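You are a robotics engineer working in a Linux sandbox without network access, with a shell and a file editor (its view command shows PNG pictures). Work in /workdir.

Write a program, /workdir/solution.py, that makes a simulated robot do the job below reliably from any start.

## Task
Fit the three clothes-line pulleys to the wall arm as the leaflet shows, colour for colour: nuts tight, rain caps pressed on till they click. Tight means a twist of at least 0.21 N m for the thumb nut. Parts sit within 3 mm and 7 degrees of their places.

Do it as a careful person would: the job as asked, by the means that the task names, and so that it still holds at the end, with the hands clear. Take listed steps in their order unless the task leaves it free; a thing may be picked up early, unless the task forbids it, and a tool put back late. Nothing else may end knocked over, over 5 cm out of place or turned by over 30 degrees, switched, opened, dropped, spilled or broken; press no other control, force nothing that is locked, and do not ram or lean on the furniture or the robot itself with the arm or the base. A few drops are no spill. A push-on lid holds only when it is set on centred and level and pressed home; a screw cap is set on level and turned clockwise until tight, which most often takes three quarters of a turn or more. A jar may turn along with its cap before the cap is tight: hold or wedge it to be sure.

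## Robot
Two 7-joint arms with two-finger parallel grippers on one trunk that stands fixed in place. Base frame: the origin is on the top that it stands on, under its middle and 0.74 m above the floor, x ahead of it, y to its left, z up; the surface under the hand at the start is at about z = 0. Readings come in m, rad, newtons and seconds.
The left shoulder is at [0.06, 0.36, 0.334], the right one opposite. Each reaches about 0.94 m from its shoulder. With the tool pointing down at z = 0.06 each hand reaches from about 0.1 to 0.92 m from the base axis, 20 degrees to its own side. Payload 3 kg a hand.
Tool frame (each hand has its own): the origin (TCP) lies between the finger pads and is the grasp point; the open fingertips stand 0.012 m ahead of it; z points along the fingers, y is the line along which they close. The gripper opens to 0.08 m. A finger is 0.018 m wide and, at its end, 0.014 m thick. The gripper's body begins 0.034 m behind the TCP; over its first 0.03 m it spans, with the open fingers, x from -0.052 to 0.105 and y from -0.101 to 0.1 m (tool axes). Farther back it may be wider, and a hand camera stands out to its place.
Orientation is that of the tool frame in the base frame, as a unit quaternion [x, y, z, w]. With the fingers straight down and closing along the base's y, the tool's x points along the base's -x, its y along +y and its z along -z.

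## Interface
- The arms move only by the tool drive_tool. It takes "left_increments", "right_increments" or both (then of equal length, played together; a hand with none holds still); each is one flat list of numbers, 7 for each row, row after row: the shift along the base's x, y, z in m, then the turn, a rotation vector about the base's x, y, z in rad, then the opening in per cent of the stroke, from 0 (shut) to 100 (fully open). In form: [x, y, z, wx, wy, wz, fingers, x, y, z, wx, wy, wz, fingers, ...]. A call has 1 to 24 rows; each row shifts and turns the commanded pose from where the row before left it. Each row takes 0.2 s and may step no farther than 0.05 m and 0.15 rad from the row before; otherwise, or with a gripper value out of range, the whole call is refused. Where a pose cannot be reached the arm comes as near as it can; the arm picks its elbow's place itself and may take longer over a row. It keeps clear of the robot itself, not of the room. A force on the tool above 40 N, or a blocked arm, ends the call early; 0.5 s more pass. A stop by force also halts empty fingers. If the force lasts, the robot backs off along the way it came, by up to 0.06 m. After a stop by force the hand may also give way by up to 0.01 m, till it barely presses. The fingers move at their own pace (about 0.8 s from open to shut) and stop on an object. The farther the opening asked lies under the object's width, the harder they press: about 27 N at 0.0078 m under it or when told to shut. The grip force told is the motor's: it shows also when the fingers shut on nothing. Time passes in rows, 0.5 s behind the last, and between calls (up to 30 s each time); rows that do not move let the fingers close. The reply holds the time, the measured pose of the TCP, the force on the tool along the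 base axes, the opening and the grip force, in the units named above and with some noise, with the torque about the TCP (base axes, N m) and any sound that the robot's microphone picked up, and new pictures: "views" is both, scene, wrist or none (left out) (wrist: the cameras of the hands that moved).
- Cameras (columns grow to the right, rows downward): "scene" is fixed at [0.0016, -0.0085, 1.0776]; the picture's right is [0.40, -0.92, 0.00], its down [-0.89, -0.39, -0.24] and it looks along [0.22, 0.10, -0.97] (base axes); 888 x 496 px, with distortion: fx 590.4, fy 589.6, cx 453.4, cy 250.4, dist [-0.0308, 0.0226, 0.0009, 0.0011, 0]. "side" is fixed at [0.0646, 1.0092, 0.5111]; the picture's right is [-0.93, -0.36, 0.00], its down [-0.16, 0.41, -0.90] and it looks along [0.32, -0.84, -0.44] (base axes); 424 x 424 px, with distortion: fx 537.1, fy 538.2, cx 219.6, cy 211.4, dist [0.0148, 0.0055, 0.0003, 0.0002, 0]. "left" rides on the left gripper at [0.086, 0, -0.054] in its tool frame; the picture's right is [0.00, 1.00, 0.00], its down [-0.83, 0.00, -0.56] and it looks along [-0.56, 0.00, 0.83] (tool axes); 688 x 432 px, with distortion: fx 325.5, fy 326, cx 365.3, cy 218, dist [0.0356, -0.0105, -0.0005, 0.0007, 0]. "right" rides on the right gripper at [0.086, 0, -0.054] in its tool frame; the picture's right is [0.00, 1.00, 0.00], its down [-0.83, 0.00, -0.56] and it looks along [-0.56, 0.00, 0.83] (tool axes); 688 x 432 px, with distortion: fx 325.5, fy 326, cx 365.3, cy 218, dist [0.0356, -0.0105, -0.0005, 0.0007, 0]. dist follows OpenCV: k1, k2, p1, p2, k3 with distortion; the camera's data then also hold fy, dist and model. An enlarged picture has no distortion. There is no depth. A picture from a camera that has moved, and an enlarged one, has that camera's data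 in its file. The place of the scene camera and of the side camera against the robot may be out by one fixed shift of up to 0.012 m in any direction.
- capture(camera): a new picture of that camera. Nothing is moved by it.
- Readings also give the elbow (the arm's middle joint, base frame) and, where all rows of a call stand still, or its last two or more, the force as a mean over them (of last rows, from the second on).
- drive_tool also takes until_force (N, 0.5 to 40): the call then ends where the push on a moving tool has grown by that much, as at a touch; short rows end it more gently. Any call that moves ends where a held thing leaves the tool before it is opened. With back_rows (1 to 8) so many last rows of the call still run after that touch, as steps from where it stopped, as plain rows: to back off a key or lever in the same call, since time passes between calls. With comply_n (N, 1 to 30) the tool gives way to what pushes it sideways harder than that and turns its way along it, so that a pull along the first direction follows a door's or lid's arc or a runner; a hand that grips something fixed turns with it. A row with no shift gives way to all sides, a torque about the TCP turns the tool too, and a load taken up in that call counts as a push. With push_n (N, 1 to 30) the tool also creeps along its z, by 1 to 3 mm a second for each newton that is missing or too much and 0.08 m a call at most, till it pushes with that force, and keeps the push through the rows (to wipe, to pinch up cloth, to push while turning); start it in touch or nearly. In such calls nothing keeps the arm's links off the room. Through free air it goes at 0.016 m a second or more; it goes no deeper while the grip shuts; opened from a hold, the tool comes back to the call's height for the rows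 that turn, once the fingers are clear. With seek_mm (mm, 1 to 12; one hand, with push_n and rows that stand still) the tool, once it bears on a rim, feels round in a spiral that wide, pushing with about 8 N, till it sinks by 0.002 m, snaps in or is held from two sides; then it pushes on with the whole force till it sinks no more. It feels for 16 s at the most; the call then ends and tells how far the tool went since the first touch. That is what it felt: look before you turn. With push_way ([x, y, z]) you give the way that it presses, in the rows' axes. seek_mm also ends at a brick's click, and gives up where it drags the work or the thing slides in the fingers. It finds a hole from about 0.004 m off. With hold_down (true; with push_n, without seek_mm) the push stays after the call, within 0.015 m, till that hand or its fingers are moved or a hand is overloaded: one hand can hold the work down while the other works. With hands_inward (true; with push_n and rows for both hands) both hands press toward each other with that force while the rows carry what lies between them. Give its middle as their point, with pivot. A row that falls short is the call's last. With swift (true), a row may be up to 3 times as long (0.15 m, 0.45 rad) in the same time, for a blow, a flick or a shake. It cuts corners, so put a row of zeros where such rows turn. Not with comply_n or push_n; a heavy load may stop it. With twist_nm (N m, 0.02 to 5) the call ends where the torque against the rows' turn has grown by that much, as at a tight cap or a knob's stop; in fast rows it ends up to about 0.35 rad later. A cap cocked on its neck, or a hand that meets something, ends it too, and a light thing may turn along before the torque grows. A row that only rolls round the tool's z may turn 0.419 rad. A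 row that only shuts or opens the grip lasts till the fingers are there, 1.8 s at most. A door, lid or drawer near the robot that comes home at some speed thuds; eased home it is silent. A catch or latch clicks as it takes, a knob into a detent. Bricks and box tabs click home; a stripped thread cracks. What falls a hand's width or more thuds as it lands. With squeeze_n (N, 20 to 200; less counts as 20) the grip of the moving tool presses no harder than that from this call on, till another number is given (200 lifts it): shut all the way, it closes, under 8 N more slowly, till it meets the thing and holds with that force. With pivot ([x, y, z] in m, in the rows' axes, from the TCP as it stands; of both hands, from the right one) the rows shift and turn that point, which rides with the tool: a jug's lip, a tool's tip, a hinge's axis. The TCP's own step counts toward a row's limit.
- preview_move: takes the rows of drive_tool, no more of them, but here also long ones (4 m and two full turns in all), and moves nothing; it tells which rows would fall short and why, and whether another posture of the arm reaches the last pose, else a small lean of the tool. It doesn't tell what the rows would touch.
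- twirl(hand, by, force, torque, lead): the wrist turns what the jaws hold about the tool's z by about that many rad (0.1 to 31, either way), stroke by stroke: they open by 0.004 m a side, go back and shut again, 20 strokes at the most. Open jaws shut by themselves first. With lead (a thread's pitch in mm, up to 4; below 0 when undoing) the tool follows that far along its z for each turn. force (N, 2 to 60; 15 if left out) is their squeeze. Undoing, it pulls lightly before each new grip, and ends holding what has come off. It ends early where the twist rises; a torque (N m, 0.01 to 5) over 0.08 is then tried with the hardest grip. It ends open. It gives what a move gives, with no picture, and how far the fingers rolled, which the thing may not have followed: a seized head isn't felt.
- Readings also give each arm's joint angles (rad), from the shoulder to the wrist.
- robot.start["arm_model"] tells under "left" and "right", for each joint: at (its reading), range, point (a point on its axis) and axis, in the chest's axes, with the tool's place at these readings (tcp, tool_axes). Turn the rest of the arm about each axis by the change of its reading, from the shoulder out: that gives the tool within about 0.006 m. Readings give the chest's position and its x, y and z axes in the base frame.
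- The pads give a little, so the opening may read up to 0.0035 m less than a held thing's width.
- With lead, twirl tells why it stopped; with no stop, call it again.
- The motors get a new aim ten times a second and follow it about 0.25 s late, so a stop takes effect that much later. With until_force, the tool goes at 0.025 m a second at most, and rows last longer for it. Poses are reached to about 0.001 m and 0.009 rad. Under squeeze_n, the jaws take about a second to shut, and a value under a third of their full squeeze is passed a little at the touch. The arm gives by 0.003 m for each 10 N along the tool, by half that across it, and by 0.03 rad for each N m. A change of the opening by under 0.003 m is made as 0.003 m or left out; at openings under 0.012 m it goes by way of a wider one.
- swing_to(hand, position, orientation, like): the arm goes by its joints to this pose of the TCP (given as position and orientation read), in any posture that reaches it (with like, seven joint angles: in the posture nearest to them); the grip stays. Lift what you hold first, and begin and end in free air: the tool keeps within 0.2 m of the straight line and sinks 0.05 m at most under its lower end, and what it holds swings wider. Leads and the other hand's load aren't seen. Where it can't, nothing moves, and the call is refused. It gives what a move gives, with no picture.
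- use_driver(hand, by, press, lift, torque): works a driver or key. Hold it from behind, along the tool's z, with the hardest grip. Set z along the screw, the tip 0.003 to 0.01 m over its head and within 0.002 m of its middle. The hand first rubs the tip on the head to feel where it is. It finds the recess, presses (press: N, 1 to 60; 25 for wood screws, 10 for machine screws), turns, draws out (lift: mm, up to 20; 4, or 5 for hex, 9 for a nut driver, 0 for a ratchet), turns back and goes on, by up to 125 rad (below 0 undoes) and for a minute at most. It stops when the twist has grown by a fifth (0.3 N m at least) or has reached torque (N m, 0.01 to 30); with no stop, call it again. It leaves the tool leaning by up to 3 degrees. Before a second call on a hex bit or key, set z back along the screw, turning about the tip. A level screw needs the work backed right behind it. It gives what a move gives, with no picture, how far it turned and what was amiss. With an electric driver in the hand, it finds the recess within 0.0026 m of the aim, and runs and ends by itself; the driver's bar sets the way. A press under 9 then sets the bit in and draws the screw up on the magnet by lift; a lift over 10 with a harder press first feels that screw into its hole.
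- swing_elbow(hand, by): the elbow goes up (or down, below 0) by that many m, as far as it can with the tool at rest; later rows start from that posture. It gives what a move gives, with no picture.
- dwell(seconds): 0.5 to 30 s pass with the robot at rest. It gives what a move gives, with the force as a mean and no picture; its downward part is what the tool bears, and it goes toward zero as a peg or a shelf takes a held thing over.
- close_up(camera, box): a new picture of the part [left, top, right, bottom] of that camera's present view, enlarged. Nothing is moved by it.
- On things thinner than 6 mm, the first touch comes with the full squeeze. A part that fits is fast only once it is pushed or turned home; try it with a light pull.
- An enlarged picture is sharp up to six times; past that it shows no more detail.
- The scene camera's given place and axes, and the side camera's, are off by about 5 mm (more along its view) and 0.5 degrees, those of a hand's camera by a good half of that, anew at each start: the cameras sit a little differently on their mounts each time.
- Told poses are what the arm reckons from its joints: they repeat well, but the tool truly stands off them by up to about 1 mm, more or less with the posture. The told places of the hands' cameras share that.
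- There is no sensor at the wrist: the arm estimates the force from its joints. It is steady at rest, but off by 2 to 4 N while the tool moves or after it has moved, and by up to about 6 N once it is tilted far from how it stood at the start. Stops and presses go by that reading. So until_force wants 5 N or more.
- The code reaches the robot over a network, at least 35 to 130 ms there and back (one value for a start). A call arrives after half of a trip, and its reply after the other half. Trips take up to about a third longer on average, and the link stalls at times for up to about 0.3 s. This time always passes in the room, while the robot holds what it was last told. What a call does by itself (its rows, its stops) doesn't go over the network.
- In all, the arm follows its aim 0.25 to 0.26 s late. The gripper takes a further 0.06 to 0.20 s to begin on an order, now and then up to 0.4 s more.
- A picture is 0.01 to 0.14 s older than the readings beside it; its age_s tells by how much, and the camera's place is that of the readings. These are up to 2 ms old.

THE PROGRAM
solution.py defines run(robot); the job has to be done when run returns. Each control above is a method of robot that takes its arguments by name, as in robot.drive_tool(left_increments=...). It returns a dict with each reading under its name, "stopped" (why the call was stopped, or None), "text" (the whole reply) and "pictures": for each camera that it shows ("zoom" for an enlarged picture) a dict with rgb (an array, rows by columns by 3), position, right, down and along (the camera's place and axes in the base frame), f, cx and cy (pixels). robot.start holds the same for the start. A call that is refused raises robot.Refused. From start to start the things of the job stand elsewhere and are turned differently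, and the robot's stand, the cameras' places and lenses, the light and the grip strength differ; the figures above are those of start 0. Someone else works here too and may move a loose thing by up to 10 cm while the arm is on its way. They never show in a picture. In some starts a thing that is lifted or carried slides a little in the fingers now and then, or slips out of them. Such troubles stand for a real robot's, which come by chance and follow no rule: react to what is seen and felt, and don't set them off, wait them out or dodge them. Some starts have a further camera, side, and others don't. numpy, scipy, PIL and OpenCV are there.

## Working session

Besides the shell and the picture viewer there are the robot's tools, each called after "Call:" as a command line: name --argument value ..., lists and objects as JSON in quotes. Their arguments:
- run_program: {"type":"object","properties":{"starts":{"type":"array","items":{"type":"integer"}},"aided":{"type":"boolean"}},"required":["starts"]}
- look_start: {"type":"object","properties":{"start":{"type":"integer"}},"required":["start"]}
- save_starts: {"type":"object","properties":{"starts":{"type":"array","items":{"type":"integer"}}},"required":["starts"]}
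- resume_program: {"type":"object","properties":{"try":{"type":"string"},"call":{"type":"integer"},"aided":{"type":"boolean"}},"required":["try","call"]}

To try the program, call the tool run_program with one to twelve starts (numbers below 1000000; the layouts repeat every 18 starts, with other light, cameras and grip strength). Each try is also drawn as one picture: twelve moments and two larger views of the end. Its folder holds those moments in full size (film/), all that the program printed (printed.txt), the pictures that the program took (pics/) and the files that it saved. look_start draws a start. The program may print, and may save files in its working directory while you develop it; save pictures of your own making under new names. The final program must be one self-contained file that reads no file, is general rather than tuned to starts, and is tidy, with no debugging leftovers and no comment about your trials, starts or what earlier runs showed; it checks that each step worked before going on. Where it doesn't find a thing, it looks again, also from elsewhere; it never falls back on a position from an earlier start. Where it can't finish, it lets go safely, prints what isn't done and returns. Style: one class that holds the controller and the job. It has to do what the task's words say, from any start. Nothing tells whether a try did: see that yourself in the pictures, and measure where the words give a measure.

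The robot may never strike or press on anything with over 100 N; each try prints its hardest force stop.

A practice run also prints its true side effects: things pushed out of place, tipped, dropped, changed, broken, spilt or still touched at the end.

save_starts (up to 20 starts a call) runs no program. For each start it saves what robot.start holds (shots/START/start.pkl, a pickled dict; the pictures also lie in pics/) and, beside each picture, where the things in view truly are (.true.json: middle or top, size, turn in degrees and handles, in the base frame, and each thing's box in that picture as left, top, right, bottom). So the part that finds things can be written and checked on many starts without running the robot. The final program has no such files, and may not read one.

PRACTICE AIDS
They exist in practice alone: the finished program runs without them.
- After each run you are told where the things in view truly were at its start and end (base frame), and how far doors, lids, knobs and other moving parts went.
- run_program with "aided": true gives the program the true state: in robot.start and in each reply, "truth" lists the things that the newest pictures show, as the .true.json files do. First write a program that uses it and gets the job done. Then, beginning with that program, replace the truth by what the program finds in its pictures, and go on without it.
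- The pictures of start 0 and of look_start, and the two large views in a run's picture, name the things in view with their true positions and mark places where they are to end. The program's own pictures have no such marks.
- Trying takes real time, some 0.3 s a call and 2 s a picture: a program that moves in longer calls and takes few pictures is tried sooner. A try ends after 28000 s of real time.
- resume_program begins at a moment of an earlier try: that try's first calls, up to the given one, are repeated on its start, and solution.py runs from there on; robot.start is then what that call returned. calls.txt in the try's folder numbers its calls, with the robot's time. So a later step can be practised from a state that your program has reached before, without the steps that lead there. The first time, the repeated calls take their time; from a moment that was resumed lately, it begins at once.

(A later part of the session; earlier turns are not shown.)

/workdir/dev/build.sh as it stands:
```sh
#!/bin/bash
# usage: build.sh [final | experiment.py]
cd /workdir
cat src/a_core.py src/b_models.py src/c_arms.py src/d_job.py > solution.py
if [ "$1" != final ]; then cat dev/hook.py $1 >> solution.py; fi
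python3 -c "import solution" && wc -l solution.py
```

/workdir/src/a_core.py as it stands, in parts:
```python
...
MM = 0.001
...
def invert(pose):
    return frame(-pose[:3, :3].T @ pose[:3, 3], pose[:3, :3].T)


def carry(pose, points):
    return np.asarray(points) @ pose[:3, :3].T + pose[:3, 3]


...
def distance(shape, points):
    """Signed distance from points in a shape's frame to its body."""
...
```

```bash
cd /workdir; sed -n 1,360p src/d_job.py
```

```text
# ---------------------------------------------------------------- the job

TIGHT = 0.3  # N m; the leaflet's 0.21 and the play of the reading
LEANS = np.radians([0, 10, 20, 30, 35, 40, 45, 50, -15, -30])
RIGHTING_LEANS = np.radians([50, 45, 40])
OUTLOOKS = {"left": [(0.32, 0.33), (0.32, 0.12), (0.32, 0.52)], "right": [(0.32, -0.17), (0.32, -0.33), (0.32, 0.0)]}


class Mishap(Exception):
    """Something went wrong that another attempt may put right."""


class Stuck(Exception):
    """The job can't be finished."""


def turns(period):
    return [flat(0, 0, 0, yaw) for yaw in np.arange(0, 2 * np.pi - 0.01, period)]


class PulleyFitter:
    def __init__(self, robot):
        self.robot = robot
        self.readings, self.tool = {}, {}
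        self.note(robot.start)
        self.aim = dict(self.tool)
        self.lens = {hand: make_view(robot.start["pictures"][hand]) for hand in SIDE}
        self.mount = {hand: np.eye(4) for hand in SIDE}
        self.opening = {hand: OPEN for hand in SIDE}
        self.working = "right"  # the other hand keeps out of its way
        self.clicked = False
        self.arm = self.leaflet = self.colours = None
        self.trays, self.loose = [], []
        self.stacks = [[], [], []]  # for each stud, the kinds of the parts that are home on it
        self.carried = None  # the part in the working hand
        self.begun = None  # the stud that may have a part on it that isn't home yet
        self.unclear = []  # places that have to be looked at again
        self.mistakes = []  # (rest, place) where a closer look showed no such part

    # ------------------------------------------------------------ moving

    def note(self, reply):
        self.readings.update(reply)
        for hand in SIDE:
            if hand + "_position" in reply:
                self.tool[hand] = frame(reply[hand + "_position"], Rotation.from_quat(reply[hand + "_orientation"]).as_matrix())

    def gap(self, hand):
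        return self.readings[hand + "_finger_gap"]

    def force(self, hand):
        return np.array(self.readings[hand + "_contact_force"])

    def rows(self, hand, poses):
        """Increments, in the robot's four decimals, that lead through the poses, and where they end."""
        aim, rows = self.aim[hand], []
        for pose in poses:
            step = np.round([*(pose[:3, 3] - aim[:3, 3]), *rotvec(pose[:3, :3] @ aim[:3, :3].T)], 4)
            aim = frame(aim[:3, 3] + step[:3], turned(step[3:]) @ aim[:3, :3])
            rows += [*step.tolist(), 100 * self.opening[hand] / OPEN]
        return {hand + "_increments": rows}, aim

    def drive(self, hand, poses, rest=1, **options):
        """Takes the tool through the poses. Gives the reason if it didn't get there."""
        poses = poses + (poses[-1:] or [self.aim[hand]]) * rest
        for first in range(0, len(poses), 24):
            rows, aim = self.rows(hand, poses[first:first + 24])
            reply = self.robot.drive_tool(**rows, **options)
            self.note(reply)
            self.clicked |= "snap" in reply["text"]
            give = 2 * MM + 0.4 * MM * np.linalg.norm(self.force(hand))
            astray = apart(aim, self.tool[hand], give, 0.04)
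            self.aim[hand] = self.tool[hand] if reply["stopped"] or astray else aim
            if reply["stopped"]:
                return reply["stopped"]
            if apart(aim, self.tool[hand], give + 8 * MM, 0.1) or (astray and first + 24 < len(poses)):
                return "the %s arm fell short" % hand
        return None

    def move(self, hand, poses):
        stopped = self.drive(hand, poses)
        if stopped:
            raise Mishap(stopped)

    def move_to(self, hand, goal):
        self.move(hand, straight(self.aim[hand], goal, 0.025))

    def feel_down(self, hand, goal, force, step=2 * MM):
        """Goes straight to the goal, but stops at a touch. Tells whether it did."""
        return self.drive(hand, straight(self.aim[hand], goal, step), until_force=force) is not None

    def work_down(self, hand, goal, centre, force, twist):
        """Pushes on toward the goal with a twist to and fro about an upright line, which eases a part in."""
        start = self.aim[hand]
        twists = itertools.cycle(twist * np.array([0.5, 1, 0.5, 0, -0.5, -1, -0.5, 0]))
        poses = [frame(centre, spin(2, angle)) @ frame(-centre) @ shifted(start, share * (goal - start)[:3, 3])
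                 for share, angle in zip(np.linspace(0, 1, 25)[1:], twists)]
        self.drive(hand, poses, rest=0, until_force=force)

    def lift(self, hand, z=CLEAR_HEIGHT):
        self.drive(hand, straight(self.aim[hand], raised(self.aim[hand], z), 0.02))

    def set_fingers(self, hand, opening, **options):
        self.opening[hand] = min(opening, OPEN)
        self.drive(hand, [], rest=2, **options)

    def route(self, hand, goal):
        """The lowest way to the goal that is clear of things and within the joints' range."""
        start, cloud, options = self.aim[hand], self.cloud(), []
        for z in CLEAR_HEIGHT + np.array([0, 0.04, 0.08, 0.13, 0.2]):
            a, b = raised(start, z), raised(goal, z)
            across = polar_path(hand, a, b)
            margin = min(min(clearance(pose, OPEN, cloud), 0.2 * joint_room(hand, pose)) for pose in across)
            up, down = (straight(p, q, 0.025) if abs(p[2, 3] - q[2, 3]) > MM else [] for p, q in ((start, a), (b, goal)))
            options.append((margin, up + across + down))
            if margin > 0.012:
                break
        return max(options, key=lambda option: option[0])[1]

    def take_turn(self, hand):
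        if self.working != hand:
            self.park(self.working)
            self.working = hand

    def travel(self, hand, goal):
        self.take_turn(hand)
        self.move(hand, self.route(hand, goal))

    def park(self, hand):
        self.move(hand, self.route(hand, from_polar(hand, (0.5 * SIDE[hand], 0.39, 0.33, 0, 0.25))))

    def untwist(self, hand):
        """Swings the arm back into its usual posture if its wrist has turned over."""
        if abs(self.readings[hand + "_joint angles"][4]) > 1.55:
            self.lift(hand, 0.2)
            pose = from_polar(hand, (to_polar(hand, self.tool[hand])[0], 0.42, 0.25, 0, 0.25))
            self.note(self.robot.swing_to(hand=hand, position=pose[:3, 3].tolist(), like=list(self.robot.start[hand + "_joint angles"]),
                                          orientation=Rotation.from_matrix(pose[:3, :3]).as_quat().tolist()))
            self.aim[hand] = self.tool[hand]

    def reaches(self, hand, pose):
        """Asks the robot whether it can come down to a pose."""
        poses = self.route(hand, raised(pose)) + [pose]
        rows, _ = self.rows(hand, poses[::-(len(poses) // 24 + 1)][::-1])
        return "fall short" not in self.robot.preview_move(**rows)["text"]

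    # ------------------------------------------------------------ what stands on the table

    def fitted(self):
        return [(kind.shape, x * MM, kind.seat) for x, stack in zip(STUDS, self.stacks) for kind in stack]

    def assembly(self):
        return join([(WALL_ARM, 0, 0)] + self.fitted())

    def on_stud(self, stud, z, arm=None):
        return (self.arm if arm is None else arm) @ flat(STUDS[stud] * MM, 0, z)

    def cloud(self):
        """Points on everything that the hands must keep off."""
        points = [TRUNK] + [carry(part.pose, part.kind.skin) for part in self.loose] + [carry(tray, TRAY_SKIN) for tray in self.trays]
        if self.leaflet is not None:
            points.append(carry(self.leaflet, SHEET_SKIN))
        if self.arm is not None:
            points.append(carry(self.arm, WALL_ARM_SKIN))
            points += [carry(self.on_stud(stud, kind.seat), kind.skin) for stud, stack in enumerate(self.stacks) for kind in stack]
        return np.vstack(points)

    def floor_at(self, point):
        inside = (np.all(np.abs(carry(invert(tray), point)[:2]) < TRAY_HALF) for tray in self.trays)
        return TRAY_FLOOR if any(inside) else 0.0

    # ------------------------------------------------------------ looking

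    def look(self, hand, points=None):
        """A picture from the hand's camera; with points, an enlarged one that holds them."""
        if points is None:
            picture = self.robot.capture(camera=hand)["pictures"][hand]
        else:
            whole = self.lens[hand]
            whole.pose = self.tool[hand] @ CAMERA @ self.mount[hand]
            pixels, size = project(whole, points), np.array(whole.rgb.shape[1::-1])
            half = size / 2 * np.clip(((np.ptp(pixels, axis=0) + 20) / size).max(), 0.17, 0.99)
            middle = np.clip((pixels.min(0) + pixels.max(0)) / 2, half, size - half)
            box = [int(edge) for edge in (*(middle - half), *(middle + half))]
            picture = self.robot.close_up(camera=hand, box=box)["pictures"]["zoom"]
        view = make_view(picture, self.mount[hand])
        self.tool[hand] = view.pose @ invert(CAMERA @ self.mount[hand])
        view.screens = [(finger_shapes(self.gap(hand))[1], self.tool[hand])]
        return view

    def go_overhead(self, hand, x, y):
        """Holds the camera high over a place, looking down."""
        poses = [pose_at((x, y, 0.395), CAMERA[:3, 3], 0, lean) for lean in np.radians([34, 42, 50])]
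        self.travel(hand, next((pose for pose in poses if joint_room(hand, pose) > 0.1), poses[-1]))

    def go_over_stud(self, hand, stud):
        above = self.on_stud(stud, 0.12)
        poses = [hand_pose(above[:3, 3], yaw_of(above) + turn, lean) for turn in (np.pi / 2, -np.pi / 2) for lean in (0.17, 0.45)]
        self.travel(hand, easiest(hand, poses, OPEN, self.cloud())[1])

    def spot_tray(self, view):
        poses = [flat(*view.pose[:2, 3]) @ turn for turn in turns(np.radians(3))[:60]]
        pose, share = locate(TRAY, poses, [view], (0.15, 0.24, 0), 4 * MM, ROOM_FREEDOM, keep=6)
        if share < 0.45:
            return None
        self.trays = [tray for tray in self.trays if np.linalg.norm(tray[:2, 3] - pose[:2, 3]) > 0.18] + [levelled(pose)]
        return self.trays[-1]

    def find_arm(self, hand):
        """Looks for the wall arm from above, till it is seen from straight over it."""
        for place in [(0.32, 0.12) if self.arm is None else self.arm[:2, 3], *OUTLOOKS[hand]]:
            for _ in range(3):
                self.go_overhead(hand, *place)
                poses = [flat(*place) @ turn for turn in turns(np.radians(2.5))]
                pose, share = locate(self.assembly(), poses, [self.look(hand)], (0.2, 0.27, 0), 4 * MM, ROOM_FREEDOM, keep=6)
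                if share < 0.42:
                    break
                if np.linalg.norm(pose[:2, 3] - place) < 0.06:
                    self.arm = levelled(pose)
                    return
                place = pose[:2, 3]
        raise Stuck("the wall arm is not to be seen")

    def read_leaflet(self, hand):
        for aside in (0, 0.06, -0.06, 0.15, -0.15):
            y = (self.arm if self.leaflet is None else self.leaflet)[1, 3] + aside
            self.travel(hand, hand_pose((0.45, y, 0.32), 0, np.radians(-5)))
            poses = [flat(0.52, y, 0, yaw) for yaw in np.radians(np.arange(-24, 25, 1.5))]
            pose, share = locate(LEAFLET, poses, [self.look(hand)], (0.14, 0.25, 0), 4 * MM, ROOM_FREEDOM, keep=6)
            if share > 0.6:
                self.leaflet = levelled(pose)
                self.colours = read_plan(self.look(hand, carry(pose, PLAN_PANEL[::20, ::20].reshape(-1, 3))), pose)
                if self.colours:
                    return
        raise Stuck("the leaflet can't be read")

    def calibrate(self, hand):
        """Finds how the camera really sits on the hand, from the fingers and the level wall arm."""
        edges, body = finger_shapes(OPEN)
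        for stud in (1, 2, 0):
            self.go_over_stud(hand, stud)
            fingers = [carry(self.tool[hand], edges.points[edges.points[:, 1] * side > 0]) for side in SIDE.values()]
            beam = carry(self.on_stud(stud, 0), [(x, 0, z) for x in (-0.075, 0.075) for z in (BEAM_TOP, STUD_TOP)])
            views = [self.look(hand, points) for points in (None, *fingers, beam)]
            tool, screens = self.tool[hand], views[0].screens
            for view in views:
                view.screens = []

            def remount(correction):
                for view in views:
                    view.pose = correction @ view.pose

            seen, finger_share = locate(edges, [tool], views, [0.012] * 3, 0.8 * MM, [4 * MM] * 3 + [0.008] * 3)
            remount(tool @ invert(seen))
            arms = [self.arm @ flat(0, 0, 0, yaw) for yaw in (0, -0.015, 0.015)]
            arm, arm_share = locate(self.assembly(), arms, views, (0.012, 0.012, 3 * MM), 1.5 * MM, [3 * MM] * 3 + [0.01] * 3, screens)
            if min(finger_share, arm_share) < 0.45:
                self.find_arm(hand)
                continue
            level = turned(np.cross(arm[:3, 2], UP))
            remount(frame(tool[:3, 3] - level @ tool[:3, 3], level))
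            seen, _ = fit(edges, tool, views, [MM] * 3 + [1e-5, 1e-5, 0.005], (0.6 * MM, 0.4 * MM, 0.3 * MM))
            remount(tool @ invert(seen))
            self.mount[hand] = invert(tool @ CAMERA) @ views[0].pose
            for view in views:
                view.screens = screens
            return self.measure_arm(views[::3])
        raise Stuck("the %s camera can't make out the wall arm" % hand)

    def measure_arm(self, views, others=()):
        """Where the wall arm is seen in close views: first with all that is on it, then by its own edges."""
        arms = [self.arm @ flat(0, 0, -MM, yaw) for yaw in (0, -0.02, 0.02, -0.045, 0.045)]
        arm, share = locate(self.assembly(), arms, views, (8 * MM, 8 * MM, 0), 1.2 * MM, LEVEL_FREEDOM, others)
        if share < 0.45:
            raise Mishap("the wall arm is not where it was")
        screens = [*others, *((shape, arm @ flat(x, 0, z)) for shape, x, z in self.fitted())]
        arm, _ = fit(WALL_ARM, arm, views, [0.7 * MM, 0.7 * MM, 0.3 * MM, 1e-4, 1e-4, 0.005], (0.7 * MM, 0.4 * MM, 0.3 * MM), screens)
        self.arm = levelled(arm)
        return arm

    def spot_parts(self, view, middle, half, wanted):
        """Replaces what is known of the loose parts in an area by what the view shows.
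        Parts of the wanted kind are also looked for lying."""
        def inside(pose, margin):
            return np.all(np.abs(pose[:2, 3] - middle) < np.array(half) - margin)

        self.loose = [part for part in self.loose if not (inside(part.pose, 0.035) and in_sight(view, part.pose[None, :3, 3])[0])]
        seen = []
        for size, kind in enumerate((PULLEY, GUARD, NUT, BUSH, CAP)):
            for rest in kind.rests if kind is wanted else kind.rests[:1]:
                poses = [flat(*middle, 2 * MM, yaw) @ rest.pose for yaw in rest.yaws]
                for pose, share in candidates(rest.shape, poses, [view], (*half, 0), 1.5 * MM, rest.freedom, keep=10):
                    place = pose @ invert(rest.pose)
                    share -= 0.1 * rest.upset + 0.15 * sum(rest is taken and not apart(place, at, 8 * MM, 1) for taken, at in self.mistakes)
                    if share > 0.38 and inside(place, 0.015) and abs(place[2, 3] - 2 * MM) < 9 * MM:
                        place = levelled(place, self.floor_at(place[:3, 3]))
                        part = Bag(kind=kind, rest=rest, place=place, pose=place @ rest.pose, doubtful=share < 0.48,
                                   colour=colour_of(view, kind, pose))
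                        seen.append(((part.doubtful, size, -share), part))
        for _, part in sorted(seen, key=lambda ranked: ranked[0]):
            self.add_part(part)

    def add_part(self, new):
        """Notes a loose part, unless its place is taken."""
        taken = [(part.kind.shape, part.pose) for part in self.loose] + [(self.assembly(), self.arm), (POSTS, np.eye(4))]
        points = carry(new.pose, new.kind.skin)
        if all(distance(shape, carry(invert(pose), points)).min() > -MM for shape, pose in taken):
            self.loose.append(new)

    def scan(self, hand, x, y, wanted=None):
        """Looks for the loose parts round a place."""
        self.go_overhead(hand, x, y)
        for middle in np.array([(x - 0.075, y), (x + 0.075, y)]):
            half = (0.115, 0.17)
            corners = [(*(middle + np.multiply(half, signs)), 0.0) for signs in itertools.product((-0.9, 0.9), repeat=2)]
            self.spot_parts(self.look(hand, corners), middle, half, wanted)

    def survey(self):
        for hand in SIDE:
            self.lift(hand, 0.34)
        self.find_arm("left")
        self.read_leaflet("left")
        for hand in SIDE:
            self.calibrate(hand)
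            for x, y in OUTLOOKS[hand]:
                self.go_overhead(hand, x, y)
                tray = self.spot_tray(self.look(hand))
                if tray is not None:
                    self.scan(hand, *tray[:2, 3])
                    break

    # ------------------------------------------------------------ taking a part

    def hands_for(self, pose):
        return sorted(SIDE, key=lambda hand: np.linalg.norm(pose[:2, 3] - SHOULDER[hand][:2]))

    def plan_put(self, hand, kind, stud, held, cloud):
        poses = [self.on_stud(stud, kind.lowered) @ turn @ invert(held) for turn in turns(kind.period)]
        return easiest(hand, poses, min(OPEN, kind.width + 0.008), cloud)

    def plans(self, part, stud):
        """Ways to take a part to a stud, or to turn it upright, as (cost, hand, its pose in the hand, the grasp)."""
        kind, rest, cloud, plans = part.kind, part.rest, self.cloud(), []
        for rank, hand in enumerate(self.hands_for(part.pose)):
            for lean in RIGHTING_LEANS if rest.upset else LEANS:
                cost = 3 * rank + 4 * part.doubtful + (10 - 4 * lean if rest.upset else 1.2 * abs(lean))
                if sum(plan[0] < cost + 0.3 for plan in plans) >= 3:
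                    continue
                pad = carry(rest.pose, kind.grip * UP)
                pad[2] = max(pad[2], 8.5 * MM * np.cos(lean) + 9 * MM * abs(np.sin(lean)) + 1.5 * MM)
                grasp = pose_at(pad, PAD, -np.pi / 2, lean)
                held = invert(grasp) @ rest.pose
                poses = [part.place @ turn @ grasp for turn in turns(2 * np.pi if rest.on_side else kind.period)]
                pick_cost, grasp = easiest(hand, poses, min(OPEN, kind.width + 0.012), cloud)
                if pick_cost < np.inf:
                    cost += pick_cost + (0 if rest.upset else self.plan_put(hand, kind, stud, held, cloud)[0])
                    plans += [(cost, hand, held, grasp)] if cost < np.inf else []
        return plans
```

```bash
cd /workdir; sed -n 361,700p src/d_job.py; cat dev/hook.py dev/x/exp.py
```

```text
    def choose(self, kind, studs):
        """The easiest way to bring one more part of this kind to one of the studs."""
        options = []
        for part in self.loose:
            fitting = [stud for stud in studs if part.colour in (None, self.colours[stud])]
            if part.kind is kind and fitting:
                options += [(*plan, part, fitting[0]) for plan in self.plans(part, fitting[0])]
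        for _, hand, held, grasp, part, stud in sorted(options, key=lambda option: option[0]):
            self.take_turn(hand)
            if self.reaches(hand, grasp):
                return Bag(hand=hand, held=held, grasp=grasp, part=part, stud=stud)
        return None

    def pick(self, plan):
        hand, part, kind, rest = plan.hand, plan.part, plan.part.kind, plan.part.rest
        self.opening[hand] = min(OPEN, kind.width + 0.012)
        self.travel(hand, shifted(plan.grasp, 0.04 * UP))
        expected = plan.grasp @ plan.held @ invert(rest.pose)
        view = self.look(hand, np.vstack([carry(part.pose, kind.skin) + shift for shift in lattice((0.012, 0.012, 0), 0.012)]))
        poses = [expected @ flat(0, 0, -MM, yaw) @ rest.pose for yaw in (0, -0.1, 0.1, -0.2, 0.2)[:len(rest.yaws)]]
        pose, share = locate(rest.shape, poses, [view], (0.012, 0.012, 0), MM, rest.freedom)
        self.loose = [other for other in self.loose if other is not part]
        if share < 0.4 or colour_of(view, kind, pose) != part.colour:
            self.mistakes.append((rest, part.place))
            raise Mishap("the %s is not where it was" % kind.name)
        grasp = levelled(pose @ invert(rest.pose), expected[2, 3]) @ rest.pose @ invert(plan.held)
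        self.move_to(hand, shifted(grasp, 0.025 * UP))
        if self.feel_down(hand, grasp, 8, step=4 * MM):
            if self.tool[hand][2, 3] > grasp[2, 3] + 3 * MM:
                raise Mishap("the fingers met something on their way to the %s" % kind.name)
            self.move_to(hand, shifted(self.tool[hand], MM * UP))
        self.set_fingers(hand, 0, squeeze_n=30)
        self.check_hold(hand, kind)
        self.carried = Bag(kind=kind, held=plan.held)

    def check_hold(self, hand, kind):
        if self.gap(hand) < 0.01:
            self.carried = None
        if not -3.5 * MM < self.gap(hand) - kind.width < 2 * MM:
            raise Mishap("the %s is not between the fingers" % kind.name)

    def let_go(self, hand):
        """Takes the load off the hand, opens it a little and draws it up."""
        push = self.force(hand)[2]
        if push > 5:
            self.drive(hand, [shifted(self.aim[hand], push * 0.3 * MM * UP)])
        if self.opening[hand] == 0:
            self.set_fingers(hand, self.gap(hand) + 0.01)
        self.carried = None
        self.lift(hand)

    def set_down(self, hand):
        """Stands the carried part on a free place, as upright as the hand can hold it."""
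        kind, held, cloud = self.carried.kind, self.carried.held, self.cloud()
        spots = lattice((0.11, 0.4), 0.02) + (0.33, self.arm[1, 3])
        free = cKDTree(cloud[:, :2]).query(spots)[0] - np.hypot(*kind.skin[:, :2].T).max()
        awkward = 0.01 / np.clip(free, 1e-6, 0.05) + 4 * np.abs(np.linalg.norm(spots - SHOULDER[hand][:2], axis=1) - 0.45)
        spots = [spots[i] for i in np.argsort(awkward)[:30:3] if free[i] > 0.01]
        upright = wrap(np.arctan2(held[0, 2], -held[2, 2]) + 1) - 1
        for lean in sorted(np.radians(np.arange(-40, 51, 5)), key=lambda lean: abs(lean - upright)):
            low = carry(hand_pose((0, 0, 0), 0, lean) @ held, kind.skin)[:, 2].min()
            poses = [hand_pose((*spot, self.floor_at((*spot, 0)) - low), yaw, lean) for spot in spots for yaw in np.arange(12) * np.pi / 6]
            cost, goal = easiest(hand, poses or [self.aim[hand]], min(OPEN, kind.width + 0.01), cloud)
            if poses and cost < 4 and self.reaches(hand, goal):
                self.unclear.append(goal[:2, 3])
                self.travel(hand, shifted(goal, 0.025 * UP))
                self.feel_down(hand, shifted(goal, -6 * MM * UP), 6)
                return self.let_go(hand)
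        raise Stuck("there is no place to set the %s down" % kind.name)

    # ------------------------------------------------------------ putting it on

    def measure_held(self, view, hand, kind, held):
        """The part's pose in the hand: it may have slid or swung between the pads."""
        swings = [frame(PAD) @ frame(axes=spin(1, angle)) @ frame(-PAD) for angle in np.radians(np.arange(-48, 49, 4))]
        rolls = [flat(0, 0, 0, yaw) for yaw in ((0, -0.17, 0.17) if kind is NUT else (0,))]
        freedom = [MM, 3 * MM, 3 * MM, 0.05, 0.01, 0.1 if kind is NUT else 0.02]
        found = []
        for half, tried in ((2 * MM, [np.eye(4)]), (0.01, swings)):
            poses = [self.tool[hand] @ swing @ held @ roll for swing in tried for roll in rolls]
            found.append(locate(kind.shape, poses, [view], [half] * 3, MM, freedom))
        pose, share = found[1] if found[1][1] > found[0][1] + 0.08 else found[0]
        if share < 0.3:
            raise Mishap("the %s can't be made out in the fingers" % kind.name)
        return invert(self.tool[hand]) @ pose

    def put_pose(self, hand, stud):
        cost, pose = self.plan_put(hand, self.carried.kind, stud, self.carried.held, self.cloud())
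        if cost == np.inf:
            raise Mishap("the %s sits too crooked in the fingers" % self.carried.kind.name)
        return pose

    def line_up(self, hand, stud):
        """Holds the carried part just over the stud, by sight. Gives the hand's pose that would
        have its foot on the table."""
        part, kind, hover = self.carried, self.carried.kind, STUD_TOP + 0.018
        self.travel(hand, shifted(self.put_pose(hand, stud), (hover - kind.lowered) * UP))
        for _ in range(6):
            self.check_hold(hand, kind)
            ends = [(x, y, BEAM_TOP) for x in (-0.04, 0.04) for y in (-0.02, 0.02)]
            close = self.look(hand, np.vstack([carry(self.tool[hand] @ part.held, kind.skin), carry(self.on_stud(stud, 0), ends)]))
            part.held = self.measure_held(close, hand, kind, part.held)
            pose = self.tool[hand] @ part.held
            if tilt_of(pose) > 0.12:
                self.travel(hand, shifted(self.put_pose(hand, stud), (hover - kind.lowered) * UP))
                continue
            place = self.on_stud(stud, 0, self.measure_arm([self.look(hand), close], [(kind.shape, pose)]))
            turn = wrap(yaw_of(place) - yaw_of(pose), np.pi) if kind is GUARD else 0
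            base = frame(place[:3, 3], spin(2, turn) @ turned(np.cross(pose[:3, 2], UP)) @ pose[:3, :3]) @ invert(part.held)
            if not apart(self.tool[hand], shifted(base, hover * UP), 3 * MM, 0.04):
                return base
            self.move_to(hand, shifted(base, hover * UP))
        raise Mishap("the %s won't line up with its stud" % kind.name)

    def thread_on(self, hand, kind, base):
        """Takes the carried part down its stud, feeling for the way where it catches. Tells whether it is on."""
        def foot():
            return self.tool[hand][2, 3] - base[2, 3]

        def down_to(height):
            return shifted(self.aim[hand], (base[2, 3] + height - self.aim[hand][2, 3]) * UP)

        entry = STUD_TOP - kind.mouth
        self.move_to(hand, shifted(base, (STUD_TOP + 3 * MM) * UP))
        if kind is GUARD and self.feel_down(hand, down_to(entry + 3 * MM), 9, step=4 * MM):
            return False
        if self.feel_down(hand, down_to(entry - 5 * MM), 7, step=MM) and foot() > entry - 4 * MM:
            self.drive(hand, [], rest=2, push_n=8, seek_mm=3, push_way=[0, 0, -1])
            self.check_hold(hand, kind)
            if foot() > entry - 4 * MM:
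                return False
        if kind is CAP and not self.clicked:
            self.feel_down(hand, down_to(kind.seat - 0.008), 28, step=MM)
        elif foot() > kind.lowered + MM:
            self.feel_down(hand, down_to(kind.lowered - 1.5 * MM), 9, step=2.5 * MM)
        if kind is GUARD and foot() > kind.seat + 2.5 * MM:
            self.work_down(hand, down_to(kind.seat - 1.5 * MM), (base @ self.carried.held)[:3, 3], 12, 0.05)
        self.check_hold(hand, kind)
        return kind is not GUARD or foot() < kind.seat + 2.5 * MM

    def put(self, hand, stud):
        for nudge in (0.2, 1.2, -0.8, 2.2, -1.8):
            base = self.line_up(hand, stud)
            if self.thread_on(hand, self.carried.kind, shifted(base, nudge * MM * unit(base[:3, 0] * (1, 1, 0)))):
                return self.let_go(hand)
        raise Mishap("the %s won't go onto its stud" % self.carried.kind.name)

    def height_on_stud(self, hand, kind, stud):
        """How high the foot of a part is seen on a stud; None if it isn't on it."""
        self.set_fingers(hand, OPEN)
        ends = [(x, y, z) for x in (-0.04, 0.04) for y in (-0.03, 0.03) for z in (BEAM_TOP, STUD_TOP + 0.015)]
        close = self.look(hand, carry(self.on_stud(stud, 0), ends))
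        arm = self.measure_arm([self.look(hand), close], [(kind.shape, self.on_stud(stud, kind.lowered))])
        span = (STUD_TOP - kind.mouth - kind.seat) / 2
        poses = [self.on_stud(stud, kind.seat + span, arm) @ flat(0, 0, 0, yaw) for yaw in ((0, 0.17, 0.35) if kind is NUT else (0,))]
        for askew in (0.01, 0.1):
            pose, share = locate(kind.shape, poses, [close], (MM, MM, span + 2 * MM), 0.8 * MM,
                                 [MM, MM, 3 * MM, askew, askew, 0.1], [(self.assembly(), arm)])
            x, y, z = (invert(self.on_stud(stud, 0, arm)) @ pose)[:3, 3]
            if share > 0.4 and np.hypot(x, y) < 3 * MM:
                return z
        return None

    # ------------------------------------------------------------ making it fast

    def upright_hand(self, stud):
        """The hand for work that wants the fingers straight down over a stud."""
        def room(hand):
            bearing, radius = to_polar(hand, self.on_stud(stud, 0))[:2]
            return joint_room(hand, from_polar(hand, (bearing, radius, CLEAR_HEIGHT, -0.8 * SIDE[hand], 0)))
        return self.working if room(self.working) > 0.15 else max(SIDE, key=room)

    def press(self, kind, stud, force):
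        """Presses a part down with the flat fingertips, beside the stud."""
        hand = self.upright_hand(stud)
        gap = 0.0 if kind is CAP else 0.009 if kind is BUSH else 0.024
        top = self.on_stud(stud, kind.seat + kind.skin[:, 2].max())[:3, 3]
        cloud = self.cloud()
        cloud = cloud[np.linalg.norm(cloud[:, :2] - top[:2], axis=1) > 0.03]
        home = easiest(hand, [pose_at(top, (0, 0, 0.012), yaw, 0) for yaw in np.radians(np.arange(0, 360, 15))], gap, cloud)[1]
        self.opening[hand] = gap
        self.travel(hand, raised(home))
        self.feel_down(hand, shifted(home, -2 * MM * UP), 6, step=4 * MM)
        self.work_down(hand, shifted(home, -8 * MM * UP), top, force, 0.25)
        self.lift(hand)

    def twist_held(self, hand):
        """Turns a nut slowly on by one flat. Gives the twist that it withstood, or 0 if it went along."""
        torques, gaps = [], []
        for _ in range(14):
            self.drive(hand, [self.aim[hand] @ flat(0, 0, 0, 0.045)], rest=0)
            torques.append(self.readings[hand + "_wrist_torque"][2])
            gaps.append(self.gap(hand))
        return np.ptp(torques) if np.ptp(gaps) > 0.3 * MM else 0.0

    def screw_down(self, stud, foot):
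        """Turns a nut clockwise, stroke by stroke. Tells whether it got tight."""
        hand, loose = self.upright_hand(stud), NUT.width + 0.012
        bearing, radius = to_polar(hand, self.on_stud(stud, 0))[:2]

        def at(yaw, to_go):
            return from_polar(hand, (bearing, radius, NUT.seat + 0.0165 + max(0, to_go) * PITCH / (2 * np.pi), yaw, 0))

        def roll(start, end, step, to_go, lead):
            yaws = np.linspace(start, end, int(abs(end - start) / step) + 2)
            self.move(hand, [at(yaw, to_go + lead * (yaw - start)) for yaw in yaws])

        cloud = self.cloud()
        yaws = np.arange(-2.6, 2.61, 0.1) - 0.8 * SIDE[hand]
        usable = np.array([joint_room(hand, at(yaw, 0)) > 0.12 and clearance(at(yaw, 0), loose, cloud) > 2 * MM for yaw in yaws])
        yaws = max(np.split(yaws[usable], np.flatnonzero(np.diff(np.flatnonzero(usable)) > 1) + 1), key=len)
        if len(yaws) < 10:
            raise Stuck("there is no room to turn the thumb nut")
        first, stroke = yaws[-1], yaws[-1] - yaws[0]
        to_go, tight = (foot - NUT.seat) / PITCH * 2 * np.pi, False
        self.opening[hand] = loose
        self.travel(hand, raised(at(first, to_go)))
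        self.feel_down(hand, at(first, to_go), 8, step=4 * MM)
        while not tight and to_go > -9:
            self.set_fingers(hand, 0, squeeze_n=30)
            self.check_hold(hand, NUT)
            turn = min(stroke - 0.7, max(to_go + 1.5, 2.5)) if to_go < stroke else stroke
            roll(first, first - turn, 0.26, to_go, 1)
            to_go -= turn
            tight = to_go < 0 and self.twist_held(hand) > TIGHT
            self.set_fingers(hand, loose)
            if not tight:
                roll(to_polar(hand, self.aim[hand])[3], first, 0.38, to_go, 0)
        self.lift(hand)
        return tight

    def make_fast(self, kind, stud):
        """Gets a part that was let go on a stud all the way home. Tells whether it is on the stud."""
        tight, presses = False, 0
        for _ in range(5):
            foot = self.height_on_stud(self.working, kind, stud)
            if foot is None:
                return False
            fast = tight if kind is NUT else self.clicked or presses > 1 if kind is CAP else True
            if fast and foot < kind.seat + (3.5 if kind is CAP else 2.5 if presses or tight else 1.5) * MM:
                self.stacks[stud].append(kind)
                return True
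            if kind is NUT:
                tight = self.screw_down(stud, foot)
            else:
                self.press(kind, stud, 35)
                presses += 1
        raise Stuck("the %s won't go home" % kind.name)

    # ------------------------------------------------------------ the steps

    def withdraw(self):
        """Gets the working hand clear, without dropping what it carries."""
        if self.carried:
            self.lift(self.working)
        else:
            self.let_go(self.working)
        self.untwist(self.working)

    def put_right(self, kind):
        """Deals with what an attempt that went wrong has left."""
        hand = self.working
        if self.begun is not None:
            self.find_arm(hand)
        if self.carried:
            self.set_down(hand)
        elif self.begun is not None:
            self.go_over_stud(hand, self.begun)
            if not self.make_fast(kind, self.begun):
                self.unclear.append(self.on_stud(self.begun, 0)[:2, 3])
        self.begun = None
        while self.unclear:
            self.opening[self.working] = OPEN
            self.scan(self.working, *self.unclear[-1], kind)
            self.unclear.pop()

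    def search_for(self, kind, studs):
        for hand in sorted(SIDE, key=lambda hand: hand != self.working):
            self.opening[hand] = OPEN
            for x, y in OUTLOOKS[hand]:
                self.scan(hand, x, y, kind)
                plan = self.choose(kind, studs)
                if plan:
                    return plan
        raise Stuck("no %s can be found and reached" % kind.name)

    def do_step(self, kind):
        """Fits a part of this kind to each stud that lacks one."""
        for _ in range(8):
            self.put_right(kind)
            studs = [stud for stud, stack in enumerate(self.stacks) if kind not in stack]
            if not studs:
                return
            plan = self.choose(kind, studs) or self.search_for(kind, studs)
            self.unclear = [plan.part.place[:2, 3]]
            self.pick(plan)
            if plan.part.rest.upset:
                self.unclear = []
                continue
            self.begun, self.clicked = plan.stud, False
            self.put(plan.hand, plan.stud)
            if self.make_fast(kind, plan.stud):
                self.begun, self.unclear = None, []
        raise Stuck("too many attempts with the %ss" % kind.name)

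    def persist(self, action, *arguments):
        for _ in range(10):
            try:
                return action(*arguments)
            except (Mishap, self.robot.Refused) as mishap:
                print("Trying again:", mishap)
                self.withdraw()
        raise Stuck("too many mishaps")

    def leave(self):
        """Ends with empty hands, clear of the work."""
        self.withdraw()
        if self.carried:
            self.set_down(self.working)
        self.park(self.working)

    def run(self):
        try:
            self.persist(self.survey)
            for kind in STEPS:
                self.persist(self.do_step, kind)
            print("All three pulleys are fitted.")
        except (Stuck, self.robot.Refused) as reason:
            print("Not finished:", reason)
            for stud, stack in enumerate(self.stacks):
                print("Stud %d still lacks:" % (stud + 1), ", ".join(kind.name for kind in STEPS[len(stack):]) or "nothing")
        try:
            self.persist(self.leave)
        except (Stuck, self.robot.Refused) as reason:
            print("The hand could not be cleared:", reason)


def run(robot):
    PulleyFitter(robot).run()


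# ======== dev hook (not part of the final program) ========
import pickle as _pk, time as _tm, traceback as _tb
np.set_printoptions(precision=2, suppress=True, linewidth=200)
_LOG = []; _T0 = _tm.time()
_SELF = []
def _log(*a):
    if _LOG: print(*a, file=_LOG[0]); _LOG[0].flush()
def _p6(T): return np.r_[T[:3, 3] * 1000, np.degrees(rotvec(T[:3, :3]))].round(1)
def _fmt(x):
    if isinstance(x, np.ndarray) and x.shape == (4, 4): return str(_p6(x))
    if isinstance(x, Kind): return x.name
    if isinstance(x, Bag) and hasattr(x, 'grasp'): return 'plan(%s %s %s stud %d polar %s)' % (x.hand, x.part.kind.name, x.part.colour, x.stud, (to_polar(x.hand, x.grasp) * [57.3, 1000, 1000, 57.3, 57.3]).round())
    if isinstance(x, Bag): return '.'
    if isinstance(x, (list, tuple)): return '(' + ', '.join(map(_fmt, x[:6])) + ')'
    if isinstance(x, float): return '%.4f' % x
    return str(x)[:90]
class _Proxy:
    def __init__(s, r):
        s.r = r; s.start = r.start; s.Refused = r.Refused; s.n = 0; s.k = 0; s.truth = None
        s.f = None if 'replay' in type(r).__dict__ else open('rec.pkl', 'wb'); s.save('start', {}, r.start)
    def save(s, name, kw, rep):
        if s.f:
            d = dict(rep); d['pictures'] = {k: {a: (b if a != 'rgb' else cv2.imencode('.jpg', b, [1, 97, cv2.IMWRITE_JPEG_SAMPLING_FACTOR, cv2.IMWRITE_JPEG_SAMPLING_FACTOR_444])[1] if False else None) for a, b in v.items()} for k, v in rep.get('pictures', {}).items()}
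            _pk.dump((s.n, name, kw, d), s.f); s.f.flush()
    def __getattr__(s, name):
        def call(**kw):
            try: rep = getattr(s.r, name)(**kw)
            except s.Refused as e:
                s.n += 1; _log('   #%d REFUSED' % s.n, name, e); raise
            s.n += 1; s.save(name, kw, rep)
            s.k += len(rep.get('pictures', {}))
            if rep.get('truth'): s.truth = rep['truth']
            if name == 'drive_tool':
                h = 'left' if 'left_increments' in kw else 'right'; inc = np.reshape(kw[h + '_increments'], (-1, 7))
                _log('   #%d t%.0f %s n%d d%s w%.2f g%.0f' % (s.n, rep['time'], h[0], len(inc), (inc[:, :3].sum(0) * 1000).round(1), inc[:, 5].sum(), inc[-1, 6]), {k: v for k, v in kw.items() if 'incr' not in k} or '',
                     '->', (np.array(rep[h + '_position']) * 1000).round(1), 'F', rep[h + '_contact_force'], 'Tz', rep[h + '_wrist_torque'][2], 'gap %.1f' % (rep[h + '_finger_gap'] * 1000), rep[h + '_gripper_force'],
                     (rep['stopped'] or '')[:110], [l for l in rep['text'].splitlines() if l.startswith('heard')] or '')
            elif name == 'preview_move': _log('   #%d preview' % s.n, rep['text'][:200])
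            else: _log('   #%d' % s.n, name, kw.get('box', ''), 'P%d' % s.k, (rep.get('stopped') or '')[:200])
            return rep
        return call
def _wrap(name):
    f = getattr(PulleyFitter, name)
    def g(self, *a, **k):
        if name in ('choose', 'make_fast') and _LF: _pk.dump(dict({a: b for a, b in self.__dict__.items() if a not in ('robot', 'readings', 'loose', 'stacks', 'mistakes', 'carried') and not callable(b)}, readings={a: b for a, b in self.readings.items() if a != 'pictures'}, loose=[dict(p.__dict__, kind=STEPS.index(p.kind), rest=[r is p.rest for r in p.kind.rests].index(True)) for p in self.loose], stacks=[[(STEPS.index(k), 0) for k in s] for s in self.stacks], lens={h: (v.rgb.shape, v.lens) for h, v in self.lens.items()}), open('state_%d.pkl' % _PX[0].n, 'wb'))
        _log('>', name, _fmt(a), '[%.0f/%.0f]' % (_tm.time() - _T0, _tm.process_time())); r = f(self, *a, **k)
        if r is not None: _log('<', name, _fmt(r))
        if name == 'scan': _log('  loose', [(p.kind.name.split()[-1], p.colour or '', *(p.place[:2, 3] * 1000).round().astype(int).tolist(), int(np.degrees(tilt_of(p.pose))), '?' * int(p.doubtful)) for p in self.loose])
        return r
    setattr(PulleyFitter, name, g)
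for _n in dir(PulleyFitter):
    if _n in 'find_arm read_leaflet calibrate scan choose pick put line_up measure_held height_on_stud press screw_down make_fast search_for do_step let_go twist_held set_down thread_on untwist withdraw'.split(): _wrap(_n)
_locate0 = locate
def locate(shape, poses, views, half, step, *a, **k):
    r = _locate0(shape, poses, views, half, step, *a, **k)
    import sys
    who = sys._getframe(1).f_code.co_name
    if who != 'candidates':
        _log('     locate', who, _p6(r[0]), 'share %.2f' % r[1], 'L%d' % _dump(who, shape, poses, views, half, step, a, k, r))
    return r
_NL = [0]; _LF = []
def _dump(who, shape, poses, views, half, step, a, k, r):
    _NL[0] += 1
    if _LF:
        _pk.dump(dict(i=_NL[0], who=who, shape=shape, poses=poses, views=[dict(k=v.k, pose=v.pose, screens=v.screens, meta=v.meta) for v in views], half=half, step=step, a=a, kw=k, r=r, truth=_PX[0].truth, n=_PX[0].n), _LF[0]); _LF[0].flush()
    return _NL[0]
_PX = []
_make_view0 = make_view
def make_view(picture, *a):
    v = _make_view0(picture, *a); v.k = _PX[0].k if _PX else -1; v.meta = {a: b for a, b in picture.items() if a != 'rgb'}
    return v
_spot0 = PulleyFitter.spot_parts
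def _spot(self, view, middle, half, wanted):
    _dump('spot_parts', None, middle, [view], half, 0, (), {}, None); return _spot0(self, view, middle, half, wanted)
PulleyFitter.spot_parts = _spot
def run(robot):
    _LOG[:] = [open(getattr(robot, 'logname', None) if 'replay' in type(robot).__dict__ else 'log.txt', 'w')]
    p = _Proxy(robot); _PX[:] = [p]; _LF[:] = [open('loc.pkl', 'wb')]
    try:
        if 'STATE' in globals():
            f = PulleyFitter.__new__(PulleyFitter); d = _pk.load(open(STATE, 'rb')); f.__dict__.update(d); f.robot = p
            f.loose = [Bag(**dict(q, kind=STEPS[q['kind']], rest=STEPS[q['kind']].rests[q.get('rest', 0)], place=q.get('place', q['pose']))) for q in d['loose']]; f.stacks = [[STEPS[k] for k, z in s] for s in d['stacks']]
            f.mistakes, f.carried, f.begun, f.unclear, f.clicked = [], None, d.get('begun'), d.get('unclear', []), d.get('clicked', False); f.mount = {h: frame(m[:3, 3], turned(rotvec(m[:3, :3]))) for h, m in f.mount.items()}; f.tool = {h: frame(m[:3, 3], turned(rotvec(m[:3, :3]))) for h, m in f.tool.items()}; d['aim'] = {h: frame(m[:3, 3], turned(rotvec(m[:3, :3]))) for h, m in d['aim'].items()}
            f.lens = {h: Bag(rgb=np.zeros(v[0], np.uint8), lens=v[1]) for h, v in d['lens'].items()}; f.survey = lambda: None; f.aim = d.get('aim', dict(f.tool))
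        else: f = PulleyFitter(p)
        globals().get('experiment', PulleyFitter.run)(f)
    except Exception:
        _log(_tb.format_exc()); print(_tb.format_exc().splitlines()[-1][:200])
STATE='/workdir/runs/027_start43/state_167.pkl'
def experiment(f):
    f.persist(f.do_step,GUARD);print(f.stacks and [len(s) for s in f.stacks])
```

```bash
cd /workdir; python3 - <<'E'
p='src/d_job.py'; s=open(p).read()
old='''        if all(distance(shape, carry(invert(pose), points)).min() > -MM for shape, pose in taken):
            self.loose.append(new)
'''
new='''        if (all(distance(shape, carry(invert(pose), points)).min() > -MM for shape, pose in taken)
                and all(np.linalg.norm(new.place[:2, 3] - part.place[:2, 3]) > 0.014 for part in self.loose)):
            self.loose.append(new)
'''
assert old in s
open(p,'w').write(s.replace(old,new))
E
dev/build.sh dev/x/exp.py; grep -n "#4[0-5] " runs/030_start43/log.txt | cut -c1-260; sed -n '/thread_on/,/let_go/p' runs/030_start43/log.txt | cut -c1-240 | head -40
```

```text
1406 solution.py
90:   #40 t391 r n9 d[  0.   0. -29.] w0.00 g0 {'until_force': 9} -> [285.2 145.3  71.8] F [-1.6, 2.7, 1.1] Tz 0.13 gap 69.7 24.7  
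91:   #41 t393 r n9 d[ 0.  0. -8.] w0.00 g0 {'until_force': 7} -> [286.3 145.5  68.4] F [-1.0, 1.6, -0.2] Tz -0.03 gap 69.7 24.3 stopped in row 7 (right hand): the force on the tool changed by as much as was asked; the commanded pose now l 
92:   #42 t412 r n2 d[0. 0. 0.] w0.00 g0 {'push_n': 8, 'seek_mm': 3, 'push_way': [0, 0, -1]} -> [288.6 147.1  38.3] F [-8.4, 3.2, 8.4] Tz -0.21 gap 69.7 24.4  
95:   #43 t413 r n2 d[0.  0.  2.5] w0.00 g0  -> [289.  146.3  38.4] F [-4.6, 4.7, 0.7] Tz 0.06 gap 69.7 25.1  
96:   #44 t414 r n2 d[0. 0. 0.] w0.00 g100  -> [288.9 146.3  38.2] F [-1.5, 1.2, 0.2] Tz -0.05 gap 79.8 0.0  
97:   #45 t416 r n5 d[ 0.   0.  74.2] w0.00 g100  -> [290.7 144.4 112.5] F [-2.0, 0.9, -1.1] Tz 0.02 gap 79.8 0.1  
> thread_on (right, line guard, [ 286.9  244.2   29.5    0.5 -179.9    0.1]) [699/17]
   #20 t358 r n2 d[ -0.1  -0.3 -15. ] w0.00 g0  -> [286.1 245.4 101.6] F [-1.1, 1.9, 0.4] Tz 0.03 gap 69.7 25.1  
   #21 t361 r n9 d[  0.   0. -29.] w0.00 g0 {'until_force': 9} -> [285.3 245.1  71.8] F [-0.7, 0.8, 1.2] Tz 0.22 gap 69.7 24.7  
   #22 t363 r n9 d[ 0.  0. -8.] w0.00 g0 {'until_force': 7} -> [286.3 244.7  64.3] F [-0.2, 1.0, 0.9] Tz 0.18 gap 69.7 24.3  
   #23 t366 r n12 d[  0.    0.  -26.8] w0.00 g0 {'until_force': 9} -> [286.7 245.3  39.3] F [-1.0, -1.1, 6.1] Tz 0.06 gap 69.7 24.4  
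< thread_on True
> let_go (right) [733/17]
> thread_on (right, line guard, [ 286.6  144.6   29.6   -0.6 -160.3    0.5]) [785/19]
   #39 t388 r n2 d[ -0.3  -0.1 -15.7] w-0.01 g0  -> [285.4 145.7 101.1] F [-1.0, 1.2, 0.2] Tz 0.08 gap 69.7 24.9  
   #40 t391 r n9 d[  0.   0. -29.] w0.00 g0 {'until_force': 9} -> [285.2 145.3  71.8] F [-1.6, 2.7, 1.1] Tz 0.13 gap 69.7 24.7  
   #41 t393 r n9 d[ 0.  0. -8.] w0.00 g0 {'until_force': 7} -> [286.3 145.5  68.4] F [-1.0, 1.6, -0.2] Tz -0.03 gap 69.7 24.3 stopped in row 7 (right hand): the force on the tool changed by as much as was asked; the commanded pose now l 
   #42 t412 r n2 d[0. 0. 0.] w0.00 g0 {'push_n': 8, 'seek_mm': 3, 'push_way': [0, 0, -1]} -> [288.6 147.1  38.3] F [-8.4, 3.2, 8.4] Tz -0.21 gap 69.7 24.4  
< thread_on True
> let_go (right) [933/19]
```

Call:
resume_program --try "027_start43" --call 167

```text
start 43: the program ran to its end; ended at 476 s after 63 calls; force stops 1, the hardest at 57 N; side effects: none; picture: runs/031_start43/film.png
truly, at the start (base frame, m): wall arm middle [0.285, 0.17, 0.034], turned -90.0 degrees; axle bush middle [0.197, 0.426, 0.016], turned -89.0 degrees; green pulley middle [0.38, 0.515, 0.013], turned -89.0 degrees; line guard middle [0.186, -0.096, 0.02], turned -1.0 degrees; axle bush middle [0.289, 0.427, 0.016], turned -89.0 degrees; red pulley middle [0.196, 0.513, 0.013], turned -89.0 degrees; line guard middle [0.285, -0.098, 0.02], turned -1.0 degrees; axle bush middle [0.381, 0.428, 0.016], turned -89.0 degrees; blue pulley middle [0.288, 0.514, 0.013], turned -89.0 degrees; line guard middle [0.384, -0.101, 0.02], turned -1.0 degrees; thumb nut middle [0.192, -0.156, 0.011], turned -91.0 degrees; rain cap middle [0.191, -0.21, 0.013], turned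 -91.0 degrees; thumb nut middle [0.284, -0.158, 0.011], turned -91.0 degrees; rain cap middle [0.282, -0.212, 0.013], turned -91.0 degrees; thumb nut middle [0.376, -0.16, 0.011], turned -91.0 degrees; rain cap middle [0.374, -0.214, 0.013], turned -91.0 degrees
truly, at the end (base frame, m): wall arm middle [0.285, 0.17, 0.034], turned -90.0 degrees; axle bush middle [0.286, 0.045, 0.026], turned -174.0 degrees; green pulley middle [0.286, 0.245, 0.027], turned -174.0 degrees; line guard middle [0.285, 0.145, 0.025], turned -90.0 degrees; red pulley middle [0.286, 0.146, 0.027], turned -136.0 degrees; line guard middle [0.285, 0.245, 0.025], turned -90.0 degrees; axle bush middle [0.286, 0.245, 0.026], turned -140.0 degrees; blue pulley middle [0.286, 0.044, 0.027], turned 179.0 degrees; line guard middle [0.373, -0.134, 0.016], turned 0.0 degrees; thumb nut middle [0.192, -0.156, 0.011], turned -91.0 degrees; rain cap middle [0.191, -0.21, 0.013], turned -91.0 degrees; thumb nut middle [0.284, -0.158, 0.011], turned -91.0 degrees; rain cap middle [0.282, -0.212, 0.013], turned -91.0 degrees; thumb nut middle [0.376, -0.16, 0.011], turned -91.0 degrees; rain cap middle [0.374, -0.214, 0.013], turned -91.0 degrees; yellow parts tray middle [0.288, 0.479, 0.007], turned -89.0 degrees
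Trying again: the line guard is not where it was
<run_path>.Stuck: no line guard can be found and reached
```

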